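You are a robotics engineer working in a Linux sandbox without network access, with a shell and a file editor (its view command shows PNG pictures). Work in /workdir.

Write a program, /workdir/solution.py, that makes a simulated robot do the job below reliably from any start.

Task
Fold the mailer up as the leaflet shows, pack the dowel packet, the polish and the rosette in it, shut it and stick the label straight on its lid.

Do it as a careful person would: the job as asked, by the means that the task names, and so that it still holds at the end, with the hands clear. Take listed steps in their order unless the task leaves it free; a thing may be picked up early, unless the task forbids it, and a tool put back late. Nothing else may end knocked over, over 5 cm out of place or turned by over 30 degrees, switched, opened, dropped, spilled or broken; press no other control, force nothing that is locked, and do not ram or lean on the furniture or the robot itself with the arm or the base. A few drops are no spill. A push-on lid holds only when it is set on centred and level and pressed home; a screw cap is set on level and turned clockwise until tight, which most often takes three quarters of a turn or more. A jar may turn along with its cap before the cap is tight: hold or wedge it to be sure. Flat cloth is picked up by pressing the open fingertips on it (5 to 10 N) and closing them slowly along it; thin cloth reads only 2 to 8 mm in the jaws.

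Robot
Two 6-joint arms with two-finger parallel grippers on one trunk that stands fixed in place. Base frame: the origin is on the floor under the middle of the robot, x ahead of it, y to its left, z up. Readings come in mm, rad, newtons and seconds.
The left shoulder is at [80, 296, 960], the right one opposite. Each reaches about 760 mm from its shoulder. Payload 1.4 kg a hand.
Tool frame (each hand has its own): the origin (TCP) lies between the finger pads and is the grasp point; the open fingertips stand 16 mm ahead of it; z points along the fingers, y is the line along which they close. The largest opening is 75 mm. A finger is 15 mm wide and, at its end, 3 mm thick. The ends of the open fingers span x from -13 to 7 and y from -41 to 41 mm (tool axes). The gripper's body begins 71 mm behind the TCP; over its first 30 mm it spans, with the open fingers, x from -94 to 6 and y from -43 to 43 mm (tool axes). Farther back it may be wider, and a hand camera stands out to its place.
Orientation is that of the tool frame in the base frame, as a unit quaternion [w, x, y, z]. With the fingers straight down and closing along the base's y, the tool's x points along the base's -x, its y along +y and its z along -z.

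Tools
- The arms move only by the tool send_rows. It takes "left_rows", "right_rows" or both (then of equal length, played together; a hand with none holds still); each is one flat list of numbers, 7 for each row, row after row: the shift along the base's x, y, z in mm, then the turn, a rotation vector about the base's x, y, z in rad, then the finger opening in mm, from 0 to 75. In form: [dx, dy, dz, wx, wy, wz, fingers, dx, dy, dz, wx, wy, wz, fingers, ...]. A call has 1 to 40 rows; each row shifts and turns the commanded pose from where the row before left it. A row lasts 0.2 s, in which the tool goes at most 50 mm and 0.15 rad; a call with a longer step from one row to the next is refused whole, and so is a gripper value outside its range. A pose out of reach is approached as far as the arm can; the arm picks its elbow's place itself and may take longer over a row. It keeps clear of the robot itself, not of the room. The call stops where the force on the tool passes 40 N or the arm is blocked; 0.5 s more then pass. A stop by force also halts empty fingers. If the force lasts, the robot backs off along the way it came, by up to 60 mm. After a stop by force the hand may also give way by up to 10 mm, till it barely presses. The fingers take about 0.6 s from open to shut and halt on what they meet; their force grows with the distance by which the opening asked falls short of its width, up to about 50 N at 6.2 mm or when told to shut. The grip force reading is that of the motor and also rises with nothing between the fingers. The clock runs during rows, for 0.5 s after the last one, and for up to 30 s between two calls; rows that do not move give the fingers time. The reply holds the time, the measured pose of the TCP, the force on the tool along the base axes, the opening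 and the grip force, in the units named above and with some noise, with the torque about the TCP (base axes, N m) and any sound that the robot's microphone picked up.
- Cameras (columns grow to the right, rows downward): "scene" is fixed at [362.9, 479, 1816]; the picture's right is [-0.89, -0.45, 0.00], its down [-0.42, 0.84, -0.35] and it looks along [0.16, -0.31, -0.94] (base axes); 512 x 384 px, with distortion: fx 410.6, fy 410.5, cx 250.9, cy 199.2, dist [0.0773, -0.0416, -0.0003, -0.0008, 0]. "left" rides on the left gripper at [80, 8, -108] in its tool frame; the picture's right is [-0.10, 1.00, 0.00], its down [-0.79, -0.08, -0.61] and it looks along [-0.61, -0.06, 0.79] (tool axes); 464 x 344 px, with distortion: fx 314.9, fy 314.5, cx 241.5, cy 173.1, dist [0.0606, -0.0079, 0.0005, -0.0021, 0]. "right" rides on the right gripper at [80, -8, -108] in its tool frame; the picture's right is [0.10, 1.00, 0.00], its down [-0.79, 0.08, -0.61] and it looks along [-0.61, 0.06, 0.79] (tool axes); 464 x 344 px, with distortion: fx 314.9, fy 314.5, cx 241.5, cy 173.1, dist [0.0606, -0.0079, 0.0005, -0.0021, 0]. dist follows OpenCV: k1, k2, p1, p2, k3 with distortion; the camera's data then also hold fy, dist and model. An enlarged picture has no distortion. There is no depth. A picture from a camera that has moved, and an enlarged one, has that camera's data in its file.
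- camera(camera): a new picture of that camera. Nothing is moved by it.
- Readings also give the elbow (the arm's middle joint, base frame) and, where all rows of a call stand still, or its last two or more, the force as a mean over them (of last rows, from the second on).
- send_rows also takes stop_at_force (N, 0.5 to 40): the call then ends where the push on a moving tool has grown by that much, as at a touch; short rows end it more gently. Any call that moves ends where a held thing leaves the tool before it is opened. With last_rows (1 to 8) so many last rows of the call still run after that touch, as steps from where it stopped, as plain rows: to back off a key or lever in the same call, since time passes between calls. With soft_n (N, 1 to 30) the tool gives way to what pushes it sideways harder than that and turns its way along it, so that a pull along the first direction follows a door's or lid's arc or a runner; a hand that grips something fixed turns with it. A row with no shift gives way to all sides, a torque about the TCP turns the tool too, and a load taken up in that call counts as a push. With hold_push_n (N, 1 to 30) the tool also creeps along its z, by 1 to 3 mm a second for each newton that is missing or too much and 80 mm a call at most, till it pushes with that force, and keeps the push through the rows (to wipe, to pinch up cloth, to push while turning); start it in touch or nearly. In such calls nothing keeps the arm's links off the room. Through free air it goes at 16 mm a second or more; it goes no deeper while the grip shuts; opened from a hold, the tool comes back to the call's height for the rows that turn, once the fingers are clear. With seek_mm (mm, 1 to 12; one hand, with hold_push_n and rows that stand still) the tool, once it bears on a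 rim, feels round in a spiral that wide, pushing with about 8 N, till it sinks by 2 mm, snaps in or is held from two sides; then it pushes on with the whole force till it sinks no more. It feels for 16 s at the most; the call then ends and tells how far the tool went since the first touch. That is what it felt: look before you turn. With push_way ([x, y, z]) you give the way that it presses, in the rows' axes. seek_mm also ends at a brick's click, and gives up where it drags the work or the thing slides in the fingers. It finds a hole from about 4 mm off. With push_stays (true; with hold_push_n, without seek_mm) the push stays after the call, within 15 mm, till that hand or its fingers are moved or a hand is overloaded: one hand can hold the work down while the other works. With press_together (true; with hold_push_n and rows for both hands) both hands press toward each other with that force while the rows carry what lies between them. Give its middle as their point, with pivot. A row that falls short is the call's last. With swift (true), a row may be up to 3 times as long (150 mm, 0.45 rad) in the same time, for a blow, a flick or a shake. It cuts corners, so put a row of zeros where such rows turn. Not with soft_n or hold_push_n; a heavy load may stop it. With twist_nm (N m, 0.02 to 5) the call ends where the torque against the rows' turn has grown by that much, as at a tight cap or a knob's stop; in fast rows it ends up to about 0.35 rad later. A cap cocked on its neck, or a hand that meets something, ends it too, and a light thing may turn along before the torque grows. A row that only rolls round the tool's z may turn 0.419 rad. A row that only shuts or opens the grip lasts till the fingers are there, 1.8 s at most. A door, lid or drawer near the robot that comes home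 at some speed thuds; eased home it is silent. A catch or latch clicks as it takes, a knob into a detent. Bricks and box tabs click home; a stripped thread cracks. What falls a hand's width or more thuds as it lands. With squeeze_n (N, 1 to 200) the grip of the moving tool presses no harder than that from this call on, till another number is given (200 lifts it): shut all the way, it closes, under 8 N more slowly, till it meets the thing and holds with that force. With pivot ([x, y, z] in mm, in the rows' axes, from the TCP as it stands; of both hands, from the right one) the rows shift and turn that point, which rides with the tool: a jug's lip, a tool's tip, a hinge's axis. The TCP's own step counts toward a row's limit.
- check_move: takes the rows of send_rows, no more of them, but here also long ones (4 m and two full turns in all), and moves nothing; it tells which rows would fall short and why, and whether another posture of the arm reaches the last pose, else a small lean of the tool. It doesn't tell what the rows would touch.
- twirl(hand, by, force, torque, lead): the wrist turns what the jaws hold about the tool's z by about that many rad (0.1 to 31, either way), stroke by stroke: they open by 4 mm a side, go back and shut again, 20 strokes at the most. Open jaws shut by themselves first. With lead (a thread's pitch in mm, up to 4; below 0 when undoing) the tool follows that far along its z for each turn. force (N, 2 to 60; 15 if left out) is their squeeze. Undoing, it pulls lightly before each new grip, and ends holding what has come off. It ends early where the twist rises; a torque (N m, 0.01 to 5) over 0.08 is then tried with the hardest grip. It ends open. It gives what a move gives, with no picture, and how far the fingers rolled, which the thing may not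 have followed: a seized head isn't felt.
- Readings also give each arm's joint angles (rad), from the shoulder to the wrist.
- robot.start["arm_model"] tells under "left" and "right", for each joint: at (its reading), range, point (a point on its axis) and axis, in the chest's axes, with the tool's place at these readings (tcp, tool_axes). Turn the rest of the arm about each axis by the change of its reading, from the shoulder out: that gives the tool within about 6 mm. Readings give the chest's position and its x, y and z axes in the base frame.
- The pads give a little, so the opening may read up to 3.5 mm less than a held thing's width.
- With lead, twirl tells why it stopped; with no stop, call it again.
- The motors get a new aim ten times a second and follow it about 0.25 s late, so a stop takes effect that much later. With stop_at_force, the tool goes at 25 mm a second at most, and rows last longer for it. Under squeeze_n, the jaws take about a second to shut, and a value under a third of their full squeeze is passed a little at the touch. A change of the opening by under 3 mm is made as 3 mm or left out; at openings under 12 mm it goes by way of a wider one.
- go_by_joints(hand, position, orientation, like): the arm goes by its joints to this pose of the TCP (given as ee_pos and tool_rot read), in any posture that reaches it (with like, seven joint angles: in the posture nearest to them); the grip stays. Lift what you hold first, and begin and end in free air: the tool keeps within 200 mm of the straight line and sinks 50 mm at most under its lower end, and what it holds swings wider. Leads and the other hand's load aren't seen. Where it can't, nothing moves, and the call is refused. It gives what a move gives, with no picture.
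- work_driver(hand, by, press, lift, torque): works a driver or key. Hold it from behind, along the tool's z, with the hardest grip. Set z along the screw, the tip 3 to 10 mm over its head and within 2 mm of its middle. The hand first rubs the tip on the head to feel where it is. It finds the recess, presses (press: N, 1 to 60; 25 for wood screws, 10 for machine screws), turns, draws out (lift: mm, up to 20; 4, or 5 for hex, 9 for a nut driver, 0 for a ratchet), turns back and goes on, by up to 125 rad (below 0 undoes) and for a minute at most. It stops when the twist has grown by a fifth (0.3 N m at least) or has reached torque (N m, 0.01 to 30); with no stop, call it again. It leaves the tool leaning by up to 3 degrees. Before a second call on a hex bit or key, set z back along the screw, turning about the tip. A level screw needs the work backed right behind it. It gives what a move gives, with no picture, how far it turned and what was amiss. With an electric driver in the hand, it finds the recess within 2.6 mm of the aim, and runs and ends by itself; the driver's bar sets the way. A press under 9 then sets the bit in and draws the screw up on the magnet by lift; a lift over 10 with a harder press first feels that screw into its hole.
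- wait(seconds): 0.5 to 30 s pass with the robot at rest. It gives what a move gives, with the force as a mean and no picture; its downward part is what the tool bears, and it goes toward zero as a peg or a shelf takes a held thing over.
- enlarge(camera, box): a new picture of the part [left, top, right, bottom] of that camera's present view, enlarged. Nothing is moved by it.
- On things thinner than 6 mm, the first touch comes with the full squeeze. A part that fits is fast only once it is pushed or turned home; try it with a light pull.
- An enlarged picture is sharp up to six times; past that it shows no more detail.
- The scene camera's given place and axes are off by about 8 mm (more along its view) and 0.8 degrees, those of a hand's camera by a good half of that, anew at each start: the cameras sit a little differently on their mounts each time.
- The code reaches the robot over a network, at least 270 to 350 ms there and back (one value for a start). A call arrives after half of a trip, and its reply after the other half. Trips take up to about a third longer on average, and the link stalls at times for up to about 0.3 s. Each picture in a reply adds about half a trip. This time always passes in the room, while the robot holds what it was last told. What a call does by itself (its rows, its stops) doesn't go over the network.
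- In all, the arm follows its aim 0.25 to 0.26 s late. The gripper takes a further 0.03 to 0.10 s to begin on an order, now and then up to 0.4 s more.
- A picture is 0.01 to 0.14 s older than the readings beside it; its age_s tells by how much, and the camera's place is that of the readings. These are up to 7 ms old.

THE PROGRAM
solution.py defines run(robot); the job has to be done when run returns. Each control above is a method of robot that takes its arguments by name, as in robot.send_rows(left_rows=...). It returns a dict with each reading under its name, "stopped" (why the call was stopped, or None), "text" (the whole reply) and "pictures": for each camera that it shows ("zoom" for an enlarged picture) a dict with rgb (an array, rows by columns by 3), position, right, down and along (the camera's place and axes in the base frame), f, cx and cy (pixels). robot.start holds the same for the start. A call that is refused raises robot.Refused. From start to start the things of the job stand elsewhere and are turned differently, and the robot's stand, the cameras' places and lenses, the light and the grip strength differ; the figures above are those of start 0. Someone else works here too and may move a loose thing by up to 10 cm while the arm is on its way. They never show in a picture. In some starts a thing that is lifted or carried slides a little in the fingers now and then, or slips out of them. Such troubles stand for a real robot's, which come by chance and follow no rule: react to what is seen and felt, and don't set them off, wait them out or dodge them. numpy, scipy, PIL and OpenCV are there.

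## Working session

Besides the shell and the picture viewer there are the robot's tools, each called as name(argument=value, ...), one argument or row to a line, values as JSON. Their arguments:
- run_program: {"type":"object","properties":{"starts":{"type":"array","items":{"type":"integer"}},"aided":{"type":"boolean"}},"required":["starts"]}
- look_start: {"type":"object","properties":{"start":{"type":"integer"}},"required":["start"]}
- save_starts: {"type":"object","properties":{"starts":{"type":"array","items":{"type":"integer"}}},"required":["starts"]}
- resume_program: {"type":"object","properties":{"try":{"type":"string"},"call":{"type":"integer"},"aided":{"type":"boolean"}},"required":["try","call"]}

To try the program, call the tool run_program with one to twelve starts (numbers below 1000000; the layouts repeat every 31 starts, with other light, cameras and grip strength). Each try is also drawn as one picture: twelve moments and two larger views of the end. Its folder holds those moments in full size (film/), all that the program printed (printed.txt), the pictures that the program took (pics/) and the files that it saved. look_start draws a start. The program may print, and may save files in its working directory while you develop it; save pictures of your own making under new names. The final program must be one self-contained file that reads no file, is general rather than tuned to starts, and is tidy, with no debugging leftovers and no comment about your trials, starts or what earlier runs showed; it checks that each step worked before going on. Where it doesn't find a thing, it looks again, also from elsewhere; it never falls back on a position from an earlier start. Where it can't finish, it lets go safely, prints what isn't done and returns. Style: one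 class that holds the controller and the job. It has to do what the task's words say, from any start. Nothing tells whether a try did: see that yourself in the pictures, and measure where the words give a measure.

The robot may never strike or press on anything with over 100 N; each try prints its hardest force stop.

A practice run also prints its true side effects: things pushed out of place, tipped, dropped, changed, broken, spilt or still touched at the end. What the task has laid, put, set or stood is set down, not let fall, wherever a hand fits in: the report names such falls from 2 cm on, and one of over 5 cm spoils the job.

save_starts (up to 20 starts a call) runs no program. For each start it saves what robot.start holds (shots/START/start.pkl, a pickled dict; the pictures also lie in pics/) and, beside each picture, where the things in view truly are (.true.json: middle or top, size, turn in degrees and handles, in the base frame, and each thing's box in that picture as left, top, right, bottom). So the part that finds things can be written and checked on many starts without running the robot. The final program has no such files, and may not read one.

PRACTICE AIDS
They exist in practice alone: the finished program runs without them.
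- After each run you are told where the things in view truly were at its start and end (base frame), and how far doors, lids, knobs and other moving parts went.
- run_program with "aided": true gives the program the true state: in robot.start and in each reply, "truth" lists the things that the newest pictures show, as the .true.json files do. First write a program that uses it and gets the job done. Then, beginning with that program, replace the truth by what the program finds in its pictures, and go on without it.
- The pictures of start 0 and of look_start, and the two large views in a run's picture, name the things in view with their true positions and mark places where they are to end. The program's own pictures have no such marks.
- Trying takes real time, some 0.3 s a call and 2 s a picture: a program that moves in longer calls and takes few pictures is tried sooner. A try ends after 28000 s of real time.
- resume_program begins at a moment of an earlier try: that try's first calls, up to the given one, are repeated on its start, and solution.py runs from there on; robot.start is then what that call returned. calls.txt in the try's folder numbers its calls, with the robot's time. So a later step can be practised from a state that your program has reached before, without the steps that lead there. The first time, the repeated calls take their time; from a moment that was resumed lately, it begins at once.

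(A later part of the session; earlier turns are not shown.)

```bash
cd /workdir/dev; wc -l src/*; cat src/10_head.py src/50_plan.py
```

```text
   424 src/10_head.py
   360 src/20_arm.py
   248 src/30_vision.py
   126 src/40_find.py
   120 src/45_inspect.py
   224 src/50_plan.py
   257 src/60_fold.py
   214 src/70_do.py
   164 src/80_job.py
  2137 total
"""Fold a mailer from its flat blank, pack three things in it, shut it and label it.

Units are mm, N and degrees; joint angles are in rad. Poses are those of the true fingertips. The box's own frame
has its origin under the middle of the base, x to the right of the box, y toward the lid and z up.
"""
import re
from collections import Counter
from functools import partial
from itertools import product

import cv2
import numpy as np
from scipy.ndimage import distance_transform_edt, map_coordinates, uniform_filter1d
from scipy.optimize import least_squares
from scipy.sparse import csr_matrix
from scipy.sparse.csgraph import dijkstra
from scipy.spatial import cKDTree
from scipy.spatial.distance import cdist
from scipy.spatial.transform import Rotation

TABLE = 740.0
CARD = 3.0
X, Y, Z = np.eye(3)
MIDDLE = np.array([450.0, 150.0, TABLE])

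SIDES = {"left": -1, "right": 1}
OTHER = {"left": "right", "right": "left"}
JOINTS = [0, 1, 3, 4, 5, 6]
TIP = np.array([-1.0, 0.0, 16.0])
DOWN = np.diag([-1.0, 1.0, -1.0])
FRICTION = np.radians([0.36, 1.45, 0.95, 0.85, 0.9, 0.78])
# Spread of the commanded pose (shift, turn) and of the joints' friction: at first, and what each move adds.
DOUBT = np.r_[[3.0] * 3, [0.008] * 3, 0.25 * FRICTION]
DRIFT = np.r_[[0.25] * 3, [0.0004] * 3, 0.015 * FRICTION]
DEADBAND = np.radians([0.05, 0.05, 0.07, 0.1, 0.1, 0.3])
PLAY = np.radians([0.2, 0.08, 0.05, 0.06, 0.1, 0.09])
STIFFNESS = np.array([80e3, 80e3, 80e3, 11e3, 11e3, 11e3])
# Spread of an arm's errors: joint zeros, foot shift and tilt, camera shift and turn, sag, link lengths.
ARM_ERRORS = np.r_[0.015, 0.03, 0.03, 0.04, 0.04, 0.05, [10.0] * 3, 0.006, 0.012, 0.005, [4.5] * 3, [0.007] * 3,
                   0.002, 0.002, 0.01, [3.0] * 4]
ARM_USUAL = np.r_[np.zeros(10), -0.022, np.zeros(10), -5, 0, -2, -3]

# Balls that cover a hand, from the fingertips back: x, y, z from the tips, the finger they ride on, radius.
HAND = np.array([(x, s * y, z, s, r) for x, y, z, r in
                 [(0, 1, -5, 6), (-1, 2, -17, 7), (-13, 2, -20, 7), (-4, 5, -38, 10), (-24, 5, -40, 10),
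                  (-7, 9, -60, 13), (-30, 9, -60, 13), (-50, 9, -66, 13),
                  (-10, 12, -80, 15), (-44, 12, -80, 15), (-78, 12, -82, 15)] for s in (-1, 1)]
                + [(x, y, -101, 0, 17) for x in (-9, -44, -78) for y in (-40, -14, 14, 40)]
                + [(-44, 0, -140, 0, 36), (-44, 0, -182, 0, 38), (8, 0, -135, 0, 14), (35, 0, -133, 0, 13),
                   (58, 0, -130, 0, 13), (84, 0, -127, 0, 26)], float)
# Points along the four edges of a finger, from the tip of its pad.
FINGER = np.array([(x, y, -back) for back in np.arange(0, 56, 1.5)
                   for x in (7, -7 - 0.75 * back) for y in (0, np.interp(back, (0, 2, 28, 58), (1.5, 3, 7, 19)))])
# Balls along the links: link, part of its length, offset toward the wrist's motor, radius.
ARM = [(2, 1.0, 64, 44), (2, 0.5, 14, 44), (1, 1.0, 0, 46), (1, 0.8, 0, 42), (1, 0.6, 0, 46), (1, 0.4, 0, 52),
       (1, 0.2, 0, 54), (1, 0.0, 0, 56), (0, 0.6, 0, 60), (0, 0.25, 0, 60)]
RADII = np.r_[HAND[:, 4], [ball[3] for ball in ARM]]
UPPER_ARM = len(RADII) - 2
# How much nearer each ball may come to the card and the table while the fingers work on them.
TOUCH = np.r_[[60] * 6, [16] * 16, np.zeros(len(RADII) - 22)]

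# The blank's right half: parent, a point on the hinge, the way out from the hinge, outline.
HALF_BLANK = {
    "base": (None, (0, 0), (0, 1), [(0, -51.6), (93.2, -51.6), (93.2, 51.6), (0, 51.6)]),
    "front wall": ("base", (0, -51.6), (0, -1),
                   [(0, -93), (5.2, -94.4), (9.1, -98.2), (10.5, -103.8), (89.7, -103.8), (89.7, -51.6), (0, -51.6)]),
    "back wall": ("base", (0, 51.6), (0, 1), [(0, 51.6), (89.7, 51.6), (89.7, 104.6), (0, 104.6)]),
    "lid": ("back wall", (0, 104.6), (0, 1), [(0, 104.6), (81.5, 104.6), (81.5, 204), (0, 204)]),
    "tuck": ("lid", (0, 204), (0, 1),
             [(0, 204), (77, 204), (77, 229.5), (75.6, 237), (70.7, 245.3), (63, 250.2), (55, 251.7), (0, 251.7)]),
    "front ear": ("front wall", (89.7, -72), (1, 0),
                  [(89.7, -101.8), (111, -100.4), (135.5, -85.8), (135.5, -58.3), (131.5, -54), (89.7, -54)]),
    "back ear": ("back wall", (89.7, 72), (1, 0),
                 [(89.7, 54.7), (131.5, 54.7), (135.7, 58.5), (135.7, 86), (111, 100.6), (89.7, 102.3)]),
    "wing": ("lid", (81.5, 137), (1, 0), [(81.5, 107), (88.5, 108.3), (96.5, 112), (104.5, 118.5), (112, 127.5),
                                          (125.4, 149.5), (125.4, 182.5), (81.5, 197.5)]),
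    "outer wall": ("base", (93.2, 0), (1, 0),
                   [(93.2, -51.6), (100, -52.6), (146.2, -52.6), (146.2, 52.4), (100, 52.4), (93.2, 51.6)]),
    "wall top": ("outer wall", (146.2, 0), (1, 0), [(146.2, -48.8), (153.15, -48.4), (153.15, 48.4), (146.2, 48.8)]),
    "inner wall": ("wall top", (153.15, 0), (1, 0), [(153.15, -48.4), (202, -45.7), (202, -9), (204.4, -8),
                                                     (204.4, 8), (202, 9), (202, 45.7), (153.15, 48.4)]),
}
# For some panels: the last one in their row, the row's length, and how far out it is pushed once it stands upright.
ROWS = {"front wall": ("front wall", 52.2, 39), "back wall": ("tuck", 200.1, 80),
        "left outer wall": ("left inner wall", 108.8, 84), "right outer wall": ("right inner wall", 108.8, 84)}
SLOT = (83.6, 88.0, 10.7)
# A crease gives way at this moment for each mm of its length, and keeps a share of the angle beyond its give.
CREASE, KEEPS, GIVE = 0.75, 0.64, 14.0
CLAMP = 26.0
BALANCE = np.array([0.0, 52.0, 0.0])

# The things to pack: length, width (0 if round), height.
THINGS = {"dowel packet": (56, 36, 20), "polish": (45, 0, 18), "rosette": (42, 0, 18)}
SPOTS = {"dowel packet": (0, -18), "polish": (39, 22), "rosette": (-39, 22)}
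LABEL = (60.0, 80.0)
FEEDER = (120.0, 118.0, 75.0)
# How an edge shows: against what is not card, against other card, or by the dashes of its cut flutes.
BARE, SHADE, FLUTES = range(3)
CELL = 4.0
GRID = np.stack(np.meshgrid(np.arange(120, 1000, CELL), np.arange(-680, 760, CELL), [TABLE], indexing="ij"), -1)[:, :, 0]


def vec(*a):
    return np.array(a, float)


def unit(v):
    return v / np.linalg.norm(v, axis=-1, keepdims=True)


def exp(v):
    return cv2.Rodrigues(np.asarray(v, float))[0]


def log(R):
    w = 0.5 * vec(R[2, 1] - R[1, 2], R[0, 2] - R[2, 0], R[1, 0] - R[0, 1])
    s, c = np.linalg.norm(w), 0.5 * (np.trace(R) - 1)
    if s < 1e-4:
        return w if c > 0 else cv2.Rodrigues(R)[0].ravel()
    return w * np.arctan2(s, c) / s


def turn(axis, degrees):
    return exp(np.asarray(axis) * np.radians(degrees))


def cos(degrees):
    return np.cos(np.radians(degrees))


def sin(degrees):
    return np.sin(np.radians(degrees))


def heading(v):
    return np.degrees(np.arctan2(v[1], v[0]))


def wrap(degrees, period=360):
    return (degrees + period / 2) % period - period / 2


def cross(a, b):
    return np.stack([a[..., 1] * b[..., 2] - a[..., 2] * b[..., 1], a[..., 2] * b[..., 0] - a[..., 0] * b[..., 2],
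                     a[..., 0] * b[..., 1] - a[..., 1] * b[..., 0]], -1)


def dot(a, b):
    return (a * b).sum(-1)


def tool_axes(along, across):
    """Axes of a hand whose fingers point one way and close as nearly as they can along another."""
    z = unit(np.asarray(along, float))
    y = unit(across - z * (z @ across))
    return np.array([cross(y, z), y, z]).T


def pusher(push, tilt, lean, flip):
    """Axes of a hand that closes along a level way; its tips tilt ahead along that way and lean to its left."""
    tilted = turn(cross(Z, push), -tilt)
    return tool_axes(tilted @ turn(push, lean) @ -Z, flip * tilted @ push)


def grip_pose(foot, heading, lean):
    """Where the fingertips are, and the hand's axes, when it grips a thing that stands at a place."""
    R = turn(Z, heading) @ pusher(X, 0, lean, -1)
    return foot + 13 * Z + 6 * R[:, 2], R


def leaning(rng, most, count):
    """Random axes of a hand that points down or leans by up to so much."""
    angles = rng.uniform((0, 0, -180), (360, most, 180), (count, 3))
    return Rotation.from_euler("ZYZ", angles, degrees=True).as_matrix() @ DOWN


def reaching(foot, tips):
    """Axes of a hand that leans out from its arm's foot as suits the reach to these places."""
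    out = (tips - foot)[..., :2]
    tilt = np.interp(np.linalg.norm(out, axis=-1), (250, 450, 680), (0, -22, -52))
    return Rotation.from_euler("ZY", np.stack([heading(out.T), tilt], -1), degrees=True).as_matrix() @ DOWN


def levers(tcp, R, points, axes):
    """How far the hand's weight hangs out from the shoulder, the elbow and the wrist."""
    return cross(tcp + R @ vec(-40, 0, -120) - points[1:4], axes[1:4])[:, 2]


def line(a, b, step):
    """Postures along the straight way from one to another."""
    n = int(np.abs((b - a) * [1.3, 1.3, 1.1, 0.8, 0.8, 0.6]).max() / step) + 1
    return a + (b - a) * (np.arange(n)[:, None] + 1) / n


def camera_axes(pic):
    u, _, vt = np.linalg.svd(np.array([pic["right"], pic["down"], pic["along"]], float).T)
    return u @ vt


def pixel(d, pic):
    """Pixels of points given in the camera's own axes."""
    z = np.maximum(d[..., 2], 1.0)
    x, y = d[..., 0] / z, d[..., 1] / z
    k = pic.get("dist", np.zeros(5))
    r2 = np.minimum(x * x + y * y, 2.0)
    m = 1 + k[0] * r2 + k[1] * r2 * r2
    return np.stack([pic["f"] * (x * m + 2 * k[2] * x * y + k[3] * (r2 + 2 * x * x)) + pic["cx"],
                     pic.get("fy", pic["f"]) * (y * m + k[2] * (r2 + 2 * y * y) + 2 * k[3] * x * y) + pic["cy"]], -1)


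def project(points, pic):
    return pixel((points - pic["at"]) @ pic["R"], pic)


def rays(uv, pic):
    """Unit rays through pixels, in the base frame."""
    d = np.zeros(np.shape(uv)[:-1] + (3,)) + Z
    for _ in range(4):
        d[..., :2] += (uv - pixel(d, pic)) / pic["f"]
    return unit(d) @ pic["R"].T


def sample(image, uv, outside=0.0):
    return map_coordinates(image, np.moveaxis(uv[..., ::-1], -1, 0), order=1, cval=outside)


def on_plane(uv, pic, z):
    """Where the rays through pixels meet a level plane."""
    d = rays(np.asarray(uv, float), pic)
    return pic["at"] + d * ((z - pic["at"][2]) / np.minimum(d[..., 2], -1e-3))[..., None]


def blobs(mask):
    """Outlines of the separate parts of a mask."""
    found = cv2.findContours(mask.astype(np.uint8), cv2.RETR_EXTERNAL, cv2.CHAIN_APPROX_NONE)[0]
    return [contour[:, 0] for contour in found if len(contour) > 12]


def filled(shape, polygon):
    return cv2.fillPoly(np.zeros(shape, np.uint8), [np.round(polygon).astype(np.int32)], 1) > 0


def hull(points):
    return cv2.convexHull(np.asarray(points, np.float32))[:, 0]


def block(middle, size, yaw=0.0):
    """Points through a box, or a disc if it has no width, that stands at a place on the table."""
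    length, width, height = size
    if width:
        plan = np.array(list(product(*(np.linspace(-a / 2, a / 2, int(a / 10) + 2) for a in (length, width)))))
    else:
        plan = np.array([(r * cos(a), r * sin(a)) for r in (length / 5, length / 2) for a in range(0, 360, 20)])
    points = [np.c_[plan, np.full(len(plan), z)] for z in np.linspace(0, height, int(height / 12) + 2)]
    return np.concatenate(points) @ turn(Z, yaw).T + vec(middle[0], middle[1], TABLE)


def disc(radius):
    return cv2.getStructuringElement(cv2.MORPH_ELLIPSE, (2 * radius + 1,) * 2)


def blank_panels():
    """Each panel's hinge, its map (4 pixels a mm), and points over its face and along its rim."""
    panels = {}
    for part, (parent, hinge, way, outline) in HALF_BLANK.items():
        outline = np.array(outline, float)
        if way[0] == 0:
            layouts = [(part, parent, 1, np.r_[outline, outline[::-1] * [-1, 1]])]
        else:
            layouts = [(f"{side} {part}", parent if parent in panels else f"{side} {parent}", s, outline[::s] * [s, 1])
                       for side, s in SIDES.items()]
        for name, mother, s, polygon in layouts:
            polygon = polygon[(polygon[:, 0] != 0) | (part == "front wall") & (polygon[:, 1] < -60)]
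            loops = [polygon] + [vec((a, -SLOT[2]), (a, SLOT[2]), (b, SLOT[2]), (b, -SLOT[2]))
                                 for a, b in (SLOT[:2], (-SLOT[1], -SLOT[0])) if part == "base"]
            rim, normals = [], []
            for loop in loops:
                for a, b in zip(loop, np.roll(loop, -1, 0)):
                    length = np.linalg.norm(b - a)
                    count = int((length - 1) / 4)
                    for u in (np.arange(count) + 0.5) / max(count, 1):
                        rim.append([*(a + (b - a) * (1.5 + u * (length - 3)) / length), CARD / 2])
                        normals.append([(b - a)[1] / length, (a - b)[0] / length, 0])
            corner = polygon.min(0) - 1
            image = np.zeros((4 * (np.ptp(polygon, axis=0) + 2)).astype(int)[::-1], np.uint8)
            cv2.fillPoly(image, [np.round(4 * (loop - corner)).astype(np.int32) for loop in loops], 1)
            face = np.argwhere(image[14::28, 14::28])[:, ::-1] * 7 + 3.5 + corner
            out = vec(s * way[0], way[1], 0)
            panels[name] = dict(parent=mother, hinge=vec(s * hinge[0], hinge[1], CARD / 2), out=out, axis=cross(out, Z),
                                corner=corner, map=image, rim=np.array(rim), normals=np.array(normals),
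                                points=np.r_[rim, np.c_[face, np.full(len(face), CARD / 2)]],
                                chain=[name] + (panels[mother]["chain"] if mother else []))
            reach = (polygon - panels[name]["hinge"][:2]) @ out[:2]
            panels[name]["moment"] = CREASE * np.ptp(polygon[reach < 1] @ cross(out, Z)[:2])
    return panels


def over(name, points):
    """Which points, given in the flat blank's frame, lie over or under a panel."""
    panel = PANELS[name]
    size = np.array(panel["map"].shape[::-1])
    u, v = np.clip(4 * (points[:, :2] - panel["corner"]) + 0.5, 0, size - 1).astype(int).T
    return panel["map"][v, u] > 0


PANELS = blank_panels()
NAMES = list(PANELS)
# All points along the panels' rims: their panels, their ways out, and which lie on a cut, not on a crease.
RIM, OUTWARD = (np.concatenate([PANELS[name][key] for name in NAMES]) for key in ("rim", "normals"))
OWNER = np.repeat(np.arange(len(NAMES)), [len(PANELS[name]["rim"]) for name in NAMES])
CUT = ~np.any([over(name, RIM + 0.7 * OUTWARD) for name in NAMES], 0)
# The panel of each of the card's points.
SOURCE = np.repeat(np.arange(len(NAMES)), [len(PANELS[name]["points"]) for name in NAMES])
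# For each crease, the panels that it carries.
RIDES = {name: np.array([name in PANELS[other]["chain"] for other in NAMES]) for name in NAMES}


def panel_frames(angles):
    """For each panel, the turn and shift that take it from the flat blank to its folded place."""
< truncated lines 331-419 >
...directions), 1e5)
    for name, (R, t) in frames.items():
        o, d = (origin - t) @ R, directions @ R
        far = ((CARD if o[2] > CARD / 2 else 0) - o[2]) / np.where(d[:, 2] == 0, 1e-9, d[:, 2])
        hit = over(name, o + far[:, None] * d) & (far > 0) & (far < distance)
        first[hit], distance[hit] = NAMES.index(name), far[hit]
    return first, distance


def box_frame(place):
    return turn(Z, place[2]), vec(place[0], place[1], TABLE)


class Failure(Exception):
    """A step that could not be done."""



    # ---------------------------------------------------------------- planning

    def lay_out(self, angles, crease, script, choices, holds=None):
        """All ways to work on a crease, one for each (drawback, settings), and all holds for the other hand.

        Ways in which the fingers come near card that this crease does not carry count as worse."""
        ways = [script(*settings) for _, *settings in choices]
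        cards = [card_points({**angles, **s["folds"]}) for s in ways[0]]
        work = {key: np.array([[s[key] for s in way] for way in ways], float) for key in ("tip", "R", "opening", "force")}
        gap = np.full(len(ways), 9.0)
        for i, card in enumerate(cards):
            card = cKDTree(card[~RIDES[crease][SOURCE] & (card[:, 2] > 2 * CARD)])
            for s in (1, -1):
                finger = FINGER * [1, s, 1] + work["opening"][:, i, None, None] * s * Y / 2
                finger = work["tip"][:, i, None] + finger @ work["R"][:, i].transpose(0, 2, 1)
                gap = np.minimum(gap, card.query(finger, distance_upper_bound=9)[0].min(1))
        return dict(work, settings=choices, ways=ways, cards=[cKDTree(card) for card in cards], hands=list(SIDES), gap=gap,
                    cost=[choice[0] for choice in choices] + (9 - gap) ** 2, holds=holds and self.clear_of(*holds, cards))

    @staticmethod
    def presses(areas, count=12000):
        """Ways to press on one of some areas, each given by its x and y limits and its drawback; and their level."""
        rng = np.random.default_rng(1)
        opening = rng.choice((0.0, 36.0, 62.0), count)
        angles = rng.uniform((0, -58, -180), (360, 58, 180), (count, 3))
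        angles[opening > 0, 2] = 0
        Rs = Rotation.from_euler("ZYZ", angles, degrees=True).as_matrix() @ DOWN
        area, half = np.array(areas, float)[rng.integers(len(areas), size=count)], np.abs(Rs[:, :2, 1].T * opening / 2).T
        low, high = np.sort(area[:, :4].reshape(-1, 2, 2)).transpose(2, 0, 1) + [half, -half]
        tips = np.c_[low + rng.random((count, 2)) * (high - low), [CARD + sole(R) for R in Rs]]
        holds = dict(tip=np.stack([tips, tips + 10 * Z - 35 * Rs[..., 2]], 1), R=np.stack([Rs, Rs], 1),
                     opening=np.c_[opening, opening], cost=np.abs(angles[:, 1]) / 15 + area[:, 4] + 2 * (opening == 0))
        return {key: value[(high >= low).all(1)] for key, value in holds.items()}, 9

    @staticmethod
    def clamps(lid=None):
        """Ways to hold the finished tray by a wall, or a lid with this frame by an edge, between the jaws; and their level."""
        if lid:
            found = [(lid[0] @ vec(s * 66, y, CARD / 2) + lid[1], -85 * R[:, 2], R, abs(slope - 35) / 10 + (165 - y) / 10)
                     for s, y, slope, flip in product((1, -1), (145, 155, 165), range(15, 60, 10), (1, -1))
                     for R in [lid[0] @ tool_axes(vec(-s * cos(slope), -sin(slope), 0), flip * Z)]]
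        else:
            spots = [(vec(x, y, 40), X) for x, y in product((-89.7, 89.7), (-28, -12))]
            spots += [(vec(x, -51.6, 40), Y) for x in (-50, -28, 28, 50)]
            found = [(tip, 25 * (Z - R[:, 2]), R, abs(lean) / 20) for (tip, across), lean, flip in
                     product(spots, range(-50, 51, 10), (1, -1)) for R in [pusher(across, 0, lean, flip)]]
        tips, backs, Rs, costs = (np.array(part) for part in zip(*found))
        return dict(tip=np.stack([tips, tips + backs], 1), R=np.stack([Rs, Rs], 1), opening=np.full((len(tips), 2), CLAMP),
                    cost=costs), 300 if lid else 60

    @staticmethod
    def clear_of(holds, level, cards):
        """Those of some holds that keep clear of the card as it moves, and of all of it above their level."""
        swept = cKDTree(np.unique(np.concatenate(cards).round(), axis=0))
        local = HAND[:, :3] + np.multiply.outer(holds["opening"][:, 0] / 2, HAND[:, 3])[..., None] * Y
        balls = holds["tip"][:, :, None] + (local @ holds["R"][:, 0].transpose(0, 2, 1))[:, None]
        gap = swept.query(balls, distance_upper_bound=80)[0] - CARD / 2 + TOUCH[:len(HAND)] - HAND[:, 4]
        moving = [card[np.abs(card - cards[0]).max(1) > 1] for card in cards]
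        moving = cKDTree(np.concatenate(moving + [cards[0][cards[0][:, 2] > level]]))
        fingers = moving.query(balls[:, :, :22], distance_upper_bound=40)[0] - HAND[:22, 4]
        k = np.flatnonzero((gap.min((1, 2)) > 4) & (fingers.min((1, 2)) > 5))[:700]
        return dict({key: value[k] for key, value in holds.items()}, cards=[swept, swept])

    def rate(self, hand, options, place):
        """The options that this hand can do at a place: their numbers, their room to spare and the arm's balls."""
        M, origin = box_frame(place)
        q, slack = self.solve(hand, origin + options["tip"] @ M.T, M @ options["R"])
        k = np.flatnonzero(slack.min(1) > 0.07)
        balls = self.balls(hand, q[k], options["opening"][k])
        spare = 80 * slack[k].min(1)
        for i, card in enumerate(options["cards"]):
            spare = np.minimum(spare, self.gaps(balls[:, i], card, place, touch=TOUCH).min(1))
        return k[spare > 3], spare[spare > 3], balls[spare > 3]

    def choose(self, work, place):
        """The best hand, way and hold for a piece of work at a place, or None."""
        holds, best, (M, origin) = work["holds"], dict(score=-np.inf), box_frame(place)
        for hand in work["hands"]:
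            k, spare, balls = self.rate(hand, work, place)
            if len(k) and holds:
                j, free, others = self.rate(OTHER[hand], holds, place)
                free = np.minimum(free, origin[0] + holds["tip"][j, 0] @ M[0] - self.edge - 5)
                if not len(j):
                    continue
                first = np.argsort(holds["cost"][j] - np.minimum(free, 15))[:300]
                j, free, others = j[first], free[first], others[first]
            merits = np.minimum(spare, 15) - work["cost"][k]
            for i in np.argsort(-merits)[:12]:
                plan = dict(settings=work["settings"][k[i]], hand=hand, way=work["ways"][k[i]], score=merits[i])
                if merits[i] <= best["score"]:
                    break
                if not holds:
                    best = plan
                    continue
                path, radii = balls[i].reshape(-1, 3), np.tile(RADII, len(balls[i]))
                apart = (cdist(others[:, 0].reshape(-1, 3), path) - radii).min(1).reshape(len(j), -1)
                apart = np.minimum((apart - RADII).min(1) - 6, free)
                pressed = holds["opening"][j, 0] != CLAMP
                press = pressed * needed_press(holds["tip"][j, 0], work["tip"][k[i]], work["force"][k[i]])
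                scores = merits[i] + np.minimum(apart, 15) - 15 - holds["cost"][j] - np.maximum(press - 9, 0)
                scores[(apart < 3) | (press > 24)] = -np.inf
                for n in np.argsort(-scores)[:8]:
                    if scores[n] <= best["score"]:
                        break
                    hold = [stop(tip, holds["R"][j[n], 0], holds["opening"][j[n], 0]) for tip in holds["tip"][j[n]]]
                    force = pressed[n] * np.clip(1.7 * press[n], 15, 22)
                    sunk = self.sunk(OTHER[hand], origin + M @ hold[0]["tip"], M @ hold[0]["R"], force)
                    if ((np.minimum(self.clearance(sunk), (cdist(sunk, path) - radii).min(1)) - RADII)[22:UPPER_ARM] > 0).all():
                        best = dict(plan, hold=hold, press=force, score=scores[n])
        return best if "way" in best else None

    def sunk(self, hand, tip, R, force):
        """The balls of an arm as it is commanded in order to press down: the robot keeps these clear of itself."""
        q = self.solve(hand, tip, R)[0]
        return self.balls(hand, q - force * self.true_pose(hand, q)[2][2] / STIFFNESS, 0.0)

    def handles(self):
        """Grips by which the mailer can be slid: a press on its base, the raised front wall's notch, or that wall."""
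        angle = self.angles["front wall"]
        if angle < 14:
            return [stop(vec(0, y, CARD + 3), None) for y in (0, -75)]
        if angle < 60:
            notch = PANELS["front wall"]["hinge"] + turn(X, -angle) @ vec(0, -46.5, 0)
            return [stop(notch + R @ vec(-7, 0, 8), R, 17) for roll, pitch in product((0, -16, 16), (-18, 0, 18))
                    for R in [turn(Y, roll) @ turn(X, pitch) @ tool_axes(-Z, X)]]
        return [stop(vec(x, -51.6, 36), turn(Y, lean) @ pusher(Y, 0, 0, flip), 24) for flip in SIDES.values()
                for x, lean in ((-30, 0), (30, 25), (-30, -25))]

    def handle_pose(self, hand, grip, Ms, origins):
        tips = origins + Ms @ grip["tip"]
        return tips, reaching(self.chain[hand]["foot"], tips) if grip["R"] is None else Ms @ grip["R"]

    def routes(self):
        """All places to which the mailer can be slid, what that costs, and a function that gives the legs there."""
        axes = [self.place[i] + step * np.arange(np.floor((low - self.place[i]) / step), (high - self.place[i]) / step + 1)
                for i, (low, high, step) in enumerate([(self.edge - 20, 580, 15), (-130, 440, 15)])]
        axes.append(self.place[2] + 7.5 * np.arange(48))
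        cells = np.stack(np.meshgrid(*axes, indexing="ij"), -1)
        shape, cells = cells.shape[:3], cells.reshape(-1, 3)
        start = np.abs(cells - self.place).sum(1).argmin()
        Ms, origins = Rotation.from_euler("z", cells[:, 2:], degrees=True).as_matrix(), cells * [1, 1, 0] + TABLE * Z

        card = card_points(self.angles)
        balance = Ms[:, 0] @ card.mean(0) + origins[:, 0] - self.edge
        clearance = np.minimum(balance - 20, 30)
        rim = np.concatenate([PANELS[name]["rim"] @ R.T + t for name, (R, t) in panel_frames(self.angles).items()])
        for point in rim[np.unique(np.round(rim / 20), axis=0, return_index=True)[1]]:
            points = Ms @ point + origins
            clearance = np.minimum(clearance, self.clearance(points) - 3)
        valid = np.flatnonzero(clearance >= min(10, clearance[start] - 2))

        tree, edges = cKDTree(card), []
        modes = [(hand, grip) for hand, grip in product(SIDES, self.handles())
                 if grip["R"] is None or (tree.query(grip["tip"] + HAND[22:, :3] @ grip["R"].T)[0] > HAND[22:, 4] + 6).all()]
        size, number = len(cells), np.arange(len(cells)).reshape(shape)
        for m, (hand, grip) in enumerate(modes, 1):
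            tips, Rs = self.handle_pose(hand, grip, Ms[valid], origins[valid])
            q, slack = self.solve(hand, tips, Rs)
            slack = np.minimum(slack, self.solve(hand, tips - 45 * Rs[..., 2], Rs)[1])
            k = (slack > 0.08) & ((grip["R"] is not None) | (cells[valid, 2] == cells[start, 2]))
            k &= (grip["R"] is not None) | (origins[valid, 0] + Ms[valid, 0] @ grip["tip"] > self.edge + 15)
            balls = self.balls(hand, q[k], grip["opening"])
            wrist = (balls[:, len(HAND):][:, :3] - origins[valid[k], None]) @ Ms[valid[k]]
            k[k] = (self.gaps(balls, touch=TOUCH).min(1) > 5) & (tree.query(wrist, distance_upper_bound=52)[0] > 52).all(1)
            usable = np.zeros(size, bool)
            usable[valid[k]] = True
            here = valid[k]
            edges += [(here, here + m * size, np.full(len(here), 300.0 + m)), (here + m * size, here, np.ones(len(here)))]
            for step in product((-1, 0, 1), repeat=3):
                there = np.roll(number, step, (0, 1, 2)).ravel()[here]
                ok = usable[there] & (np.abs(cells[there] - cells[here])[:, :2].max(1) < 16) & any(step)
                weight = np.linalg.norm(np.multiply(step, (15, 15, 20))) * (1 + (30 - clearance[there[ok]]) / 10)
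                edges.append((here[ok] + m * size, there[ok] + m * size, weight))
        a, b, weight = (np.concatenate(part) for part in zip(*edges))
        cost, previous = dijkstra(csr_matrix((weight, (a, b)), ((len(modes) + 1) * size,) * 2), indices=start,
                                  return_predecessors=True)
        k = np.flatnonzero(np.isfinite(cost[:size]) & (clearance > 14) & (balance > 50))

        def first_leg(i):
            nodes = [k[i]]
            if k[i] == start:
                return None
            while nodes[0] != start:
                nodes.insert(0, previous[nodes[0]])
            nodes = np.array(nodes[1:])
            end = np.flatnonzero(nodes < size)[0]
            path = cells[nodes[:end] % size]
            path[:, 2] = np.unwrap(path[:, 2], period=360)
            return *modes[nodes[0] // size - 1], path

        return cells[k], cost[k] + 15 * (30 - clearance[k]), first_leg

    def best_place(self, works, places, costs):
        """The number of the place that suits the first piece of work and as many of the next as can be."""
        pool = self.rng.permutation(len(places))[:2500]
        Ms = Rotation.from_euler("z", places[pool, 2:], degrees=True).as_matrix()
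        origins, ease, going = places[pool] * [1, 1, 0] + TABLE * Z, -costs[pool] / 1500, np.ones(len(pool), bool)
        for work in works:
            few, best = self.rng.permutation(len(work["ways"]))[:40], np.zeros(len(pool))
            tips, Rs = work["tip"][few, 1::3], work["R"][few, 1::3]
            for hand in work["hands"]:
                slack = self.solve(hand, origins[going, None, None] + np.einsum("pij,wsj->pwsi", Ms[going], tips),
                                   Ms[going, None, None] @ Rs)[1].min(2)
                best[going] = np.maximum(best[going], np.clip(slack - 0.05, 0, 0.2).sum(1))
            going &= best > 0
            ease += going * (2 + np.minimum(best, 2) / 2)
        tried, best = [], (0, None)
        for i in pool[np.argsort(-ease)]:
            if len(tried) >= (40 if best[0] > 50 * len(works) else 120):
                break
            if any(np.abs(np.r_[places[i, :2] - p[:2], 3 * wrap(places[i, 2] - p[2])]).max() < 25 for p in tried):
                continue
            tried.append(places[i])
            total = -costs[i] / 150
            for n, work in enumerate(works):
                plan = total + 75 * (len(works) - n) > best[0] and self.choose(work, places[i])
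                if not plan:
                    break
                total += 60 + plan["score"]
            if total > best[0]:
                best = total, i
        self.note("best", best[0], len(works), len(tried))
        return best[1]
```

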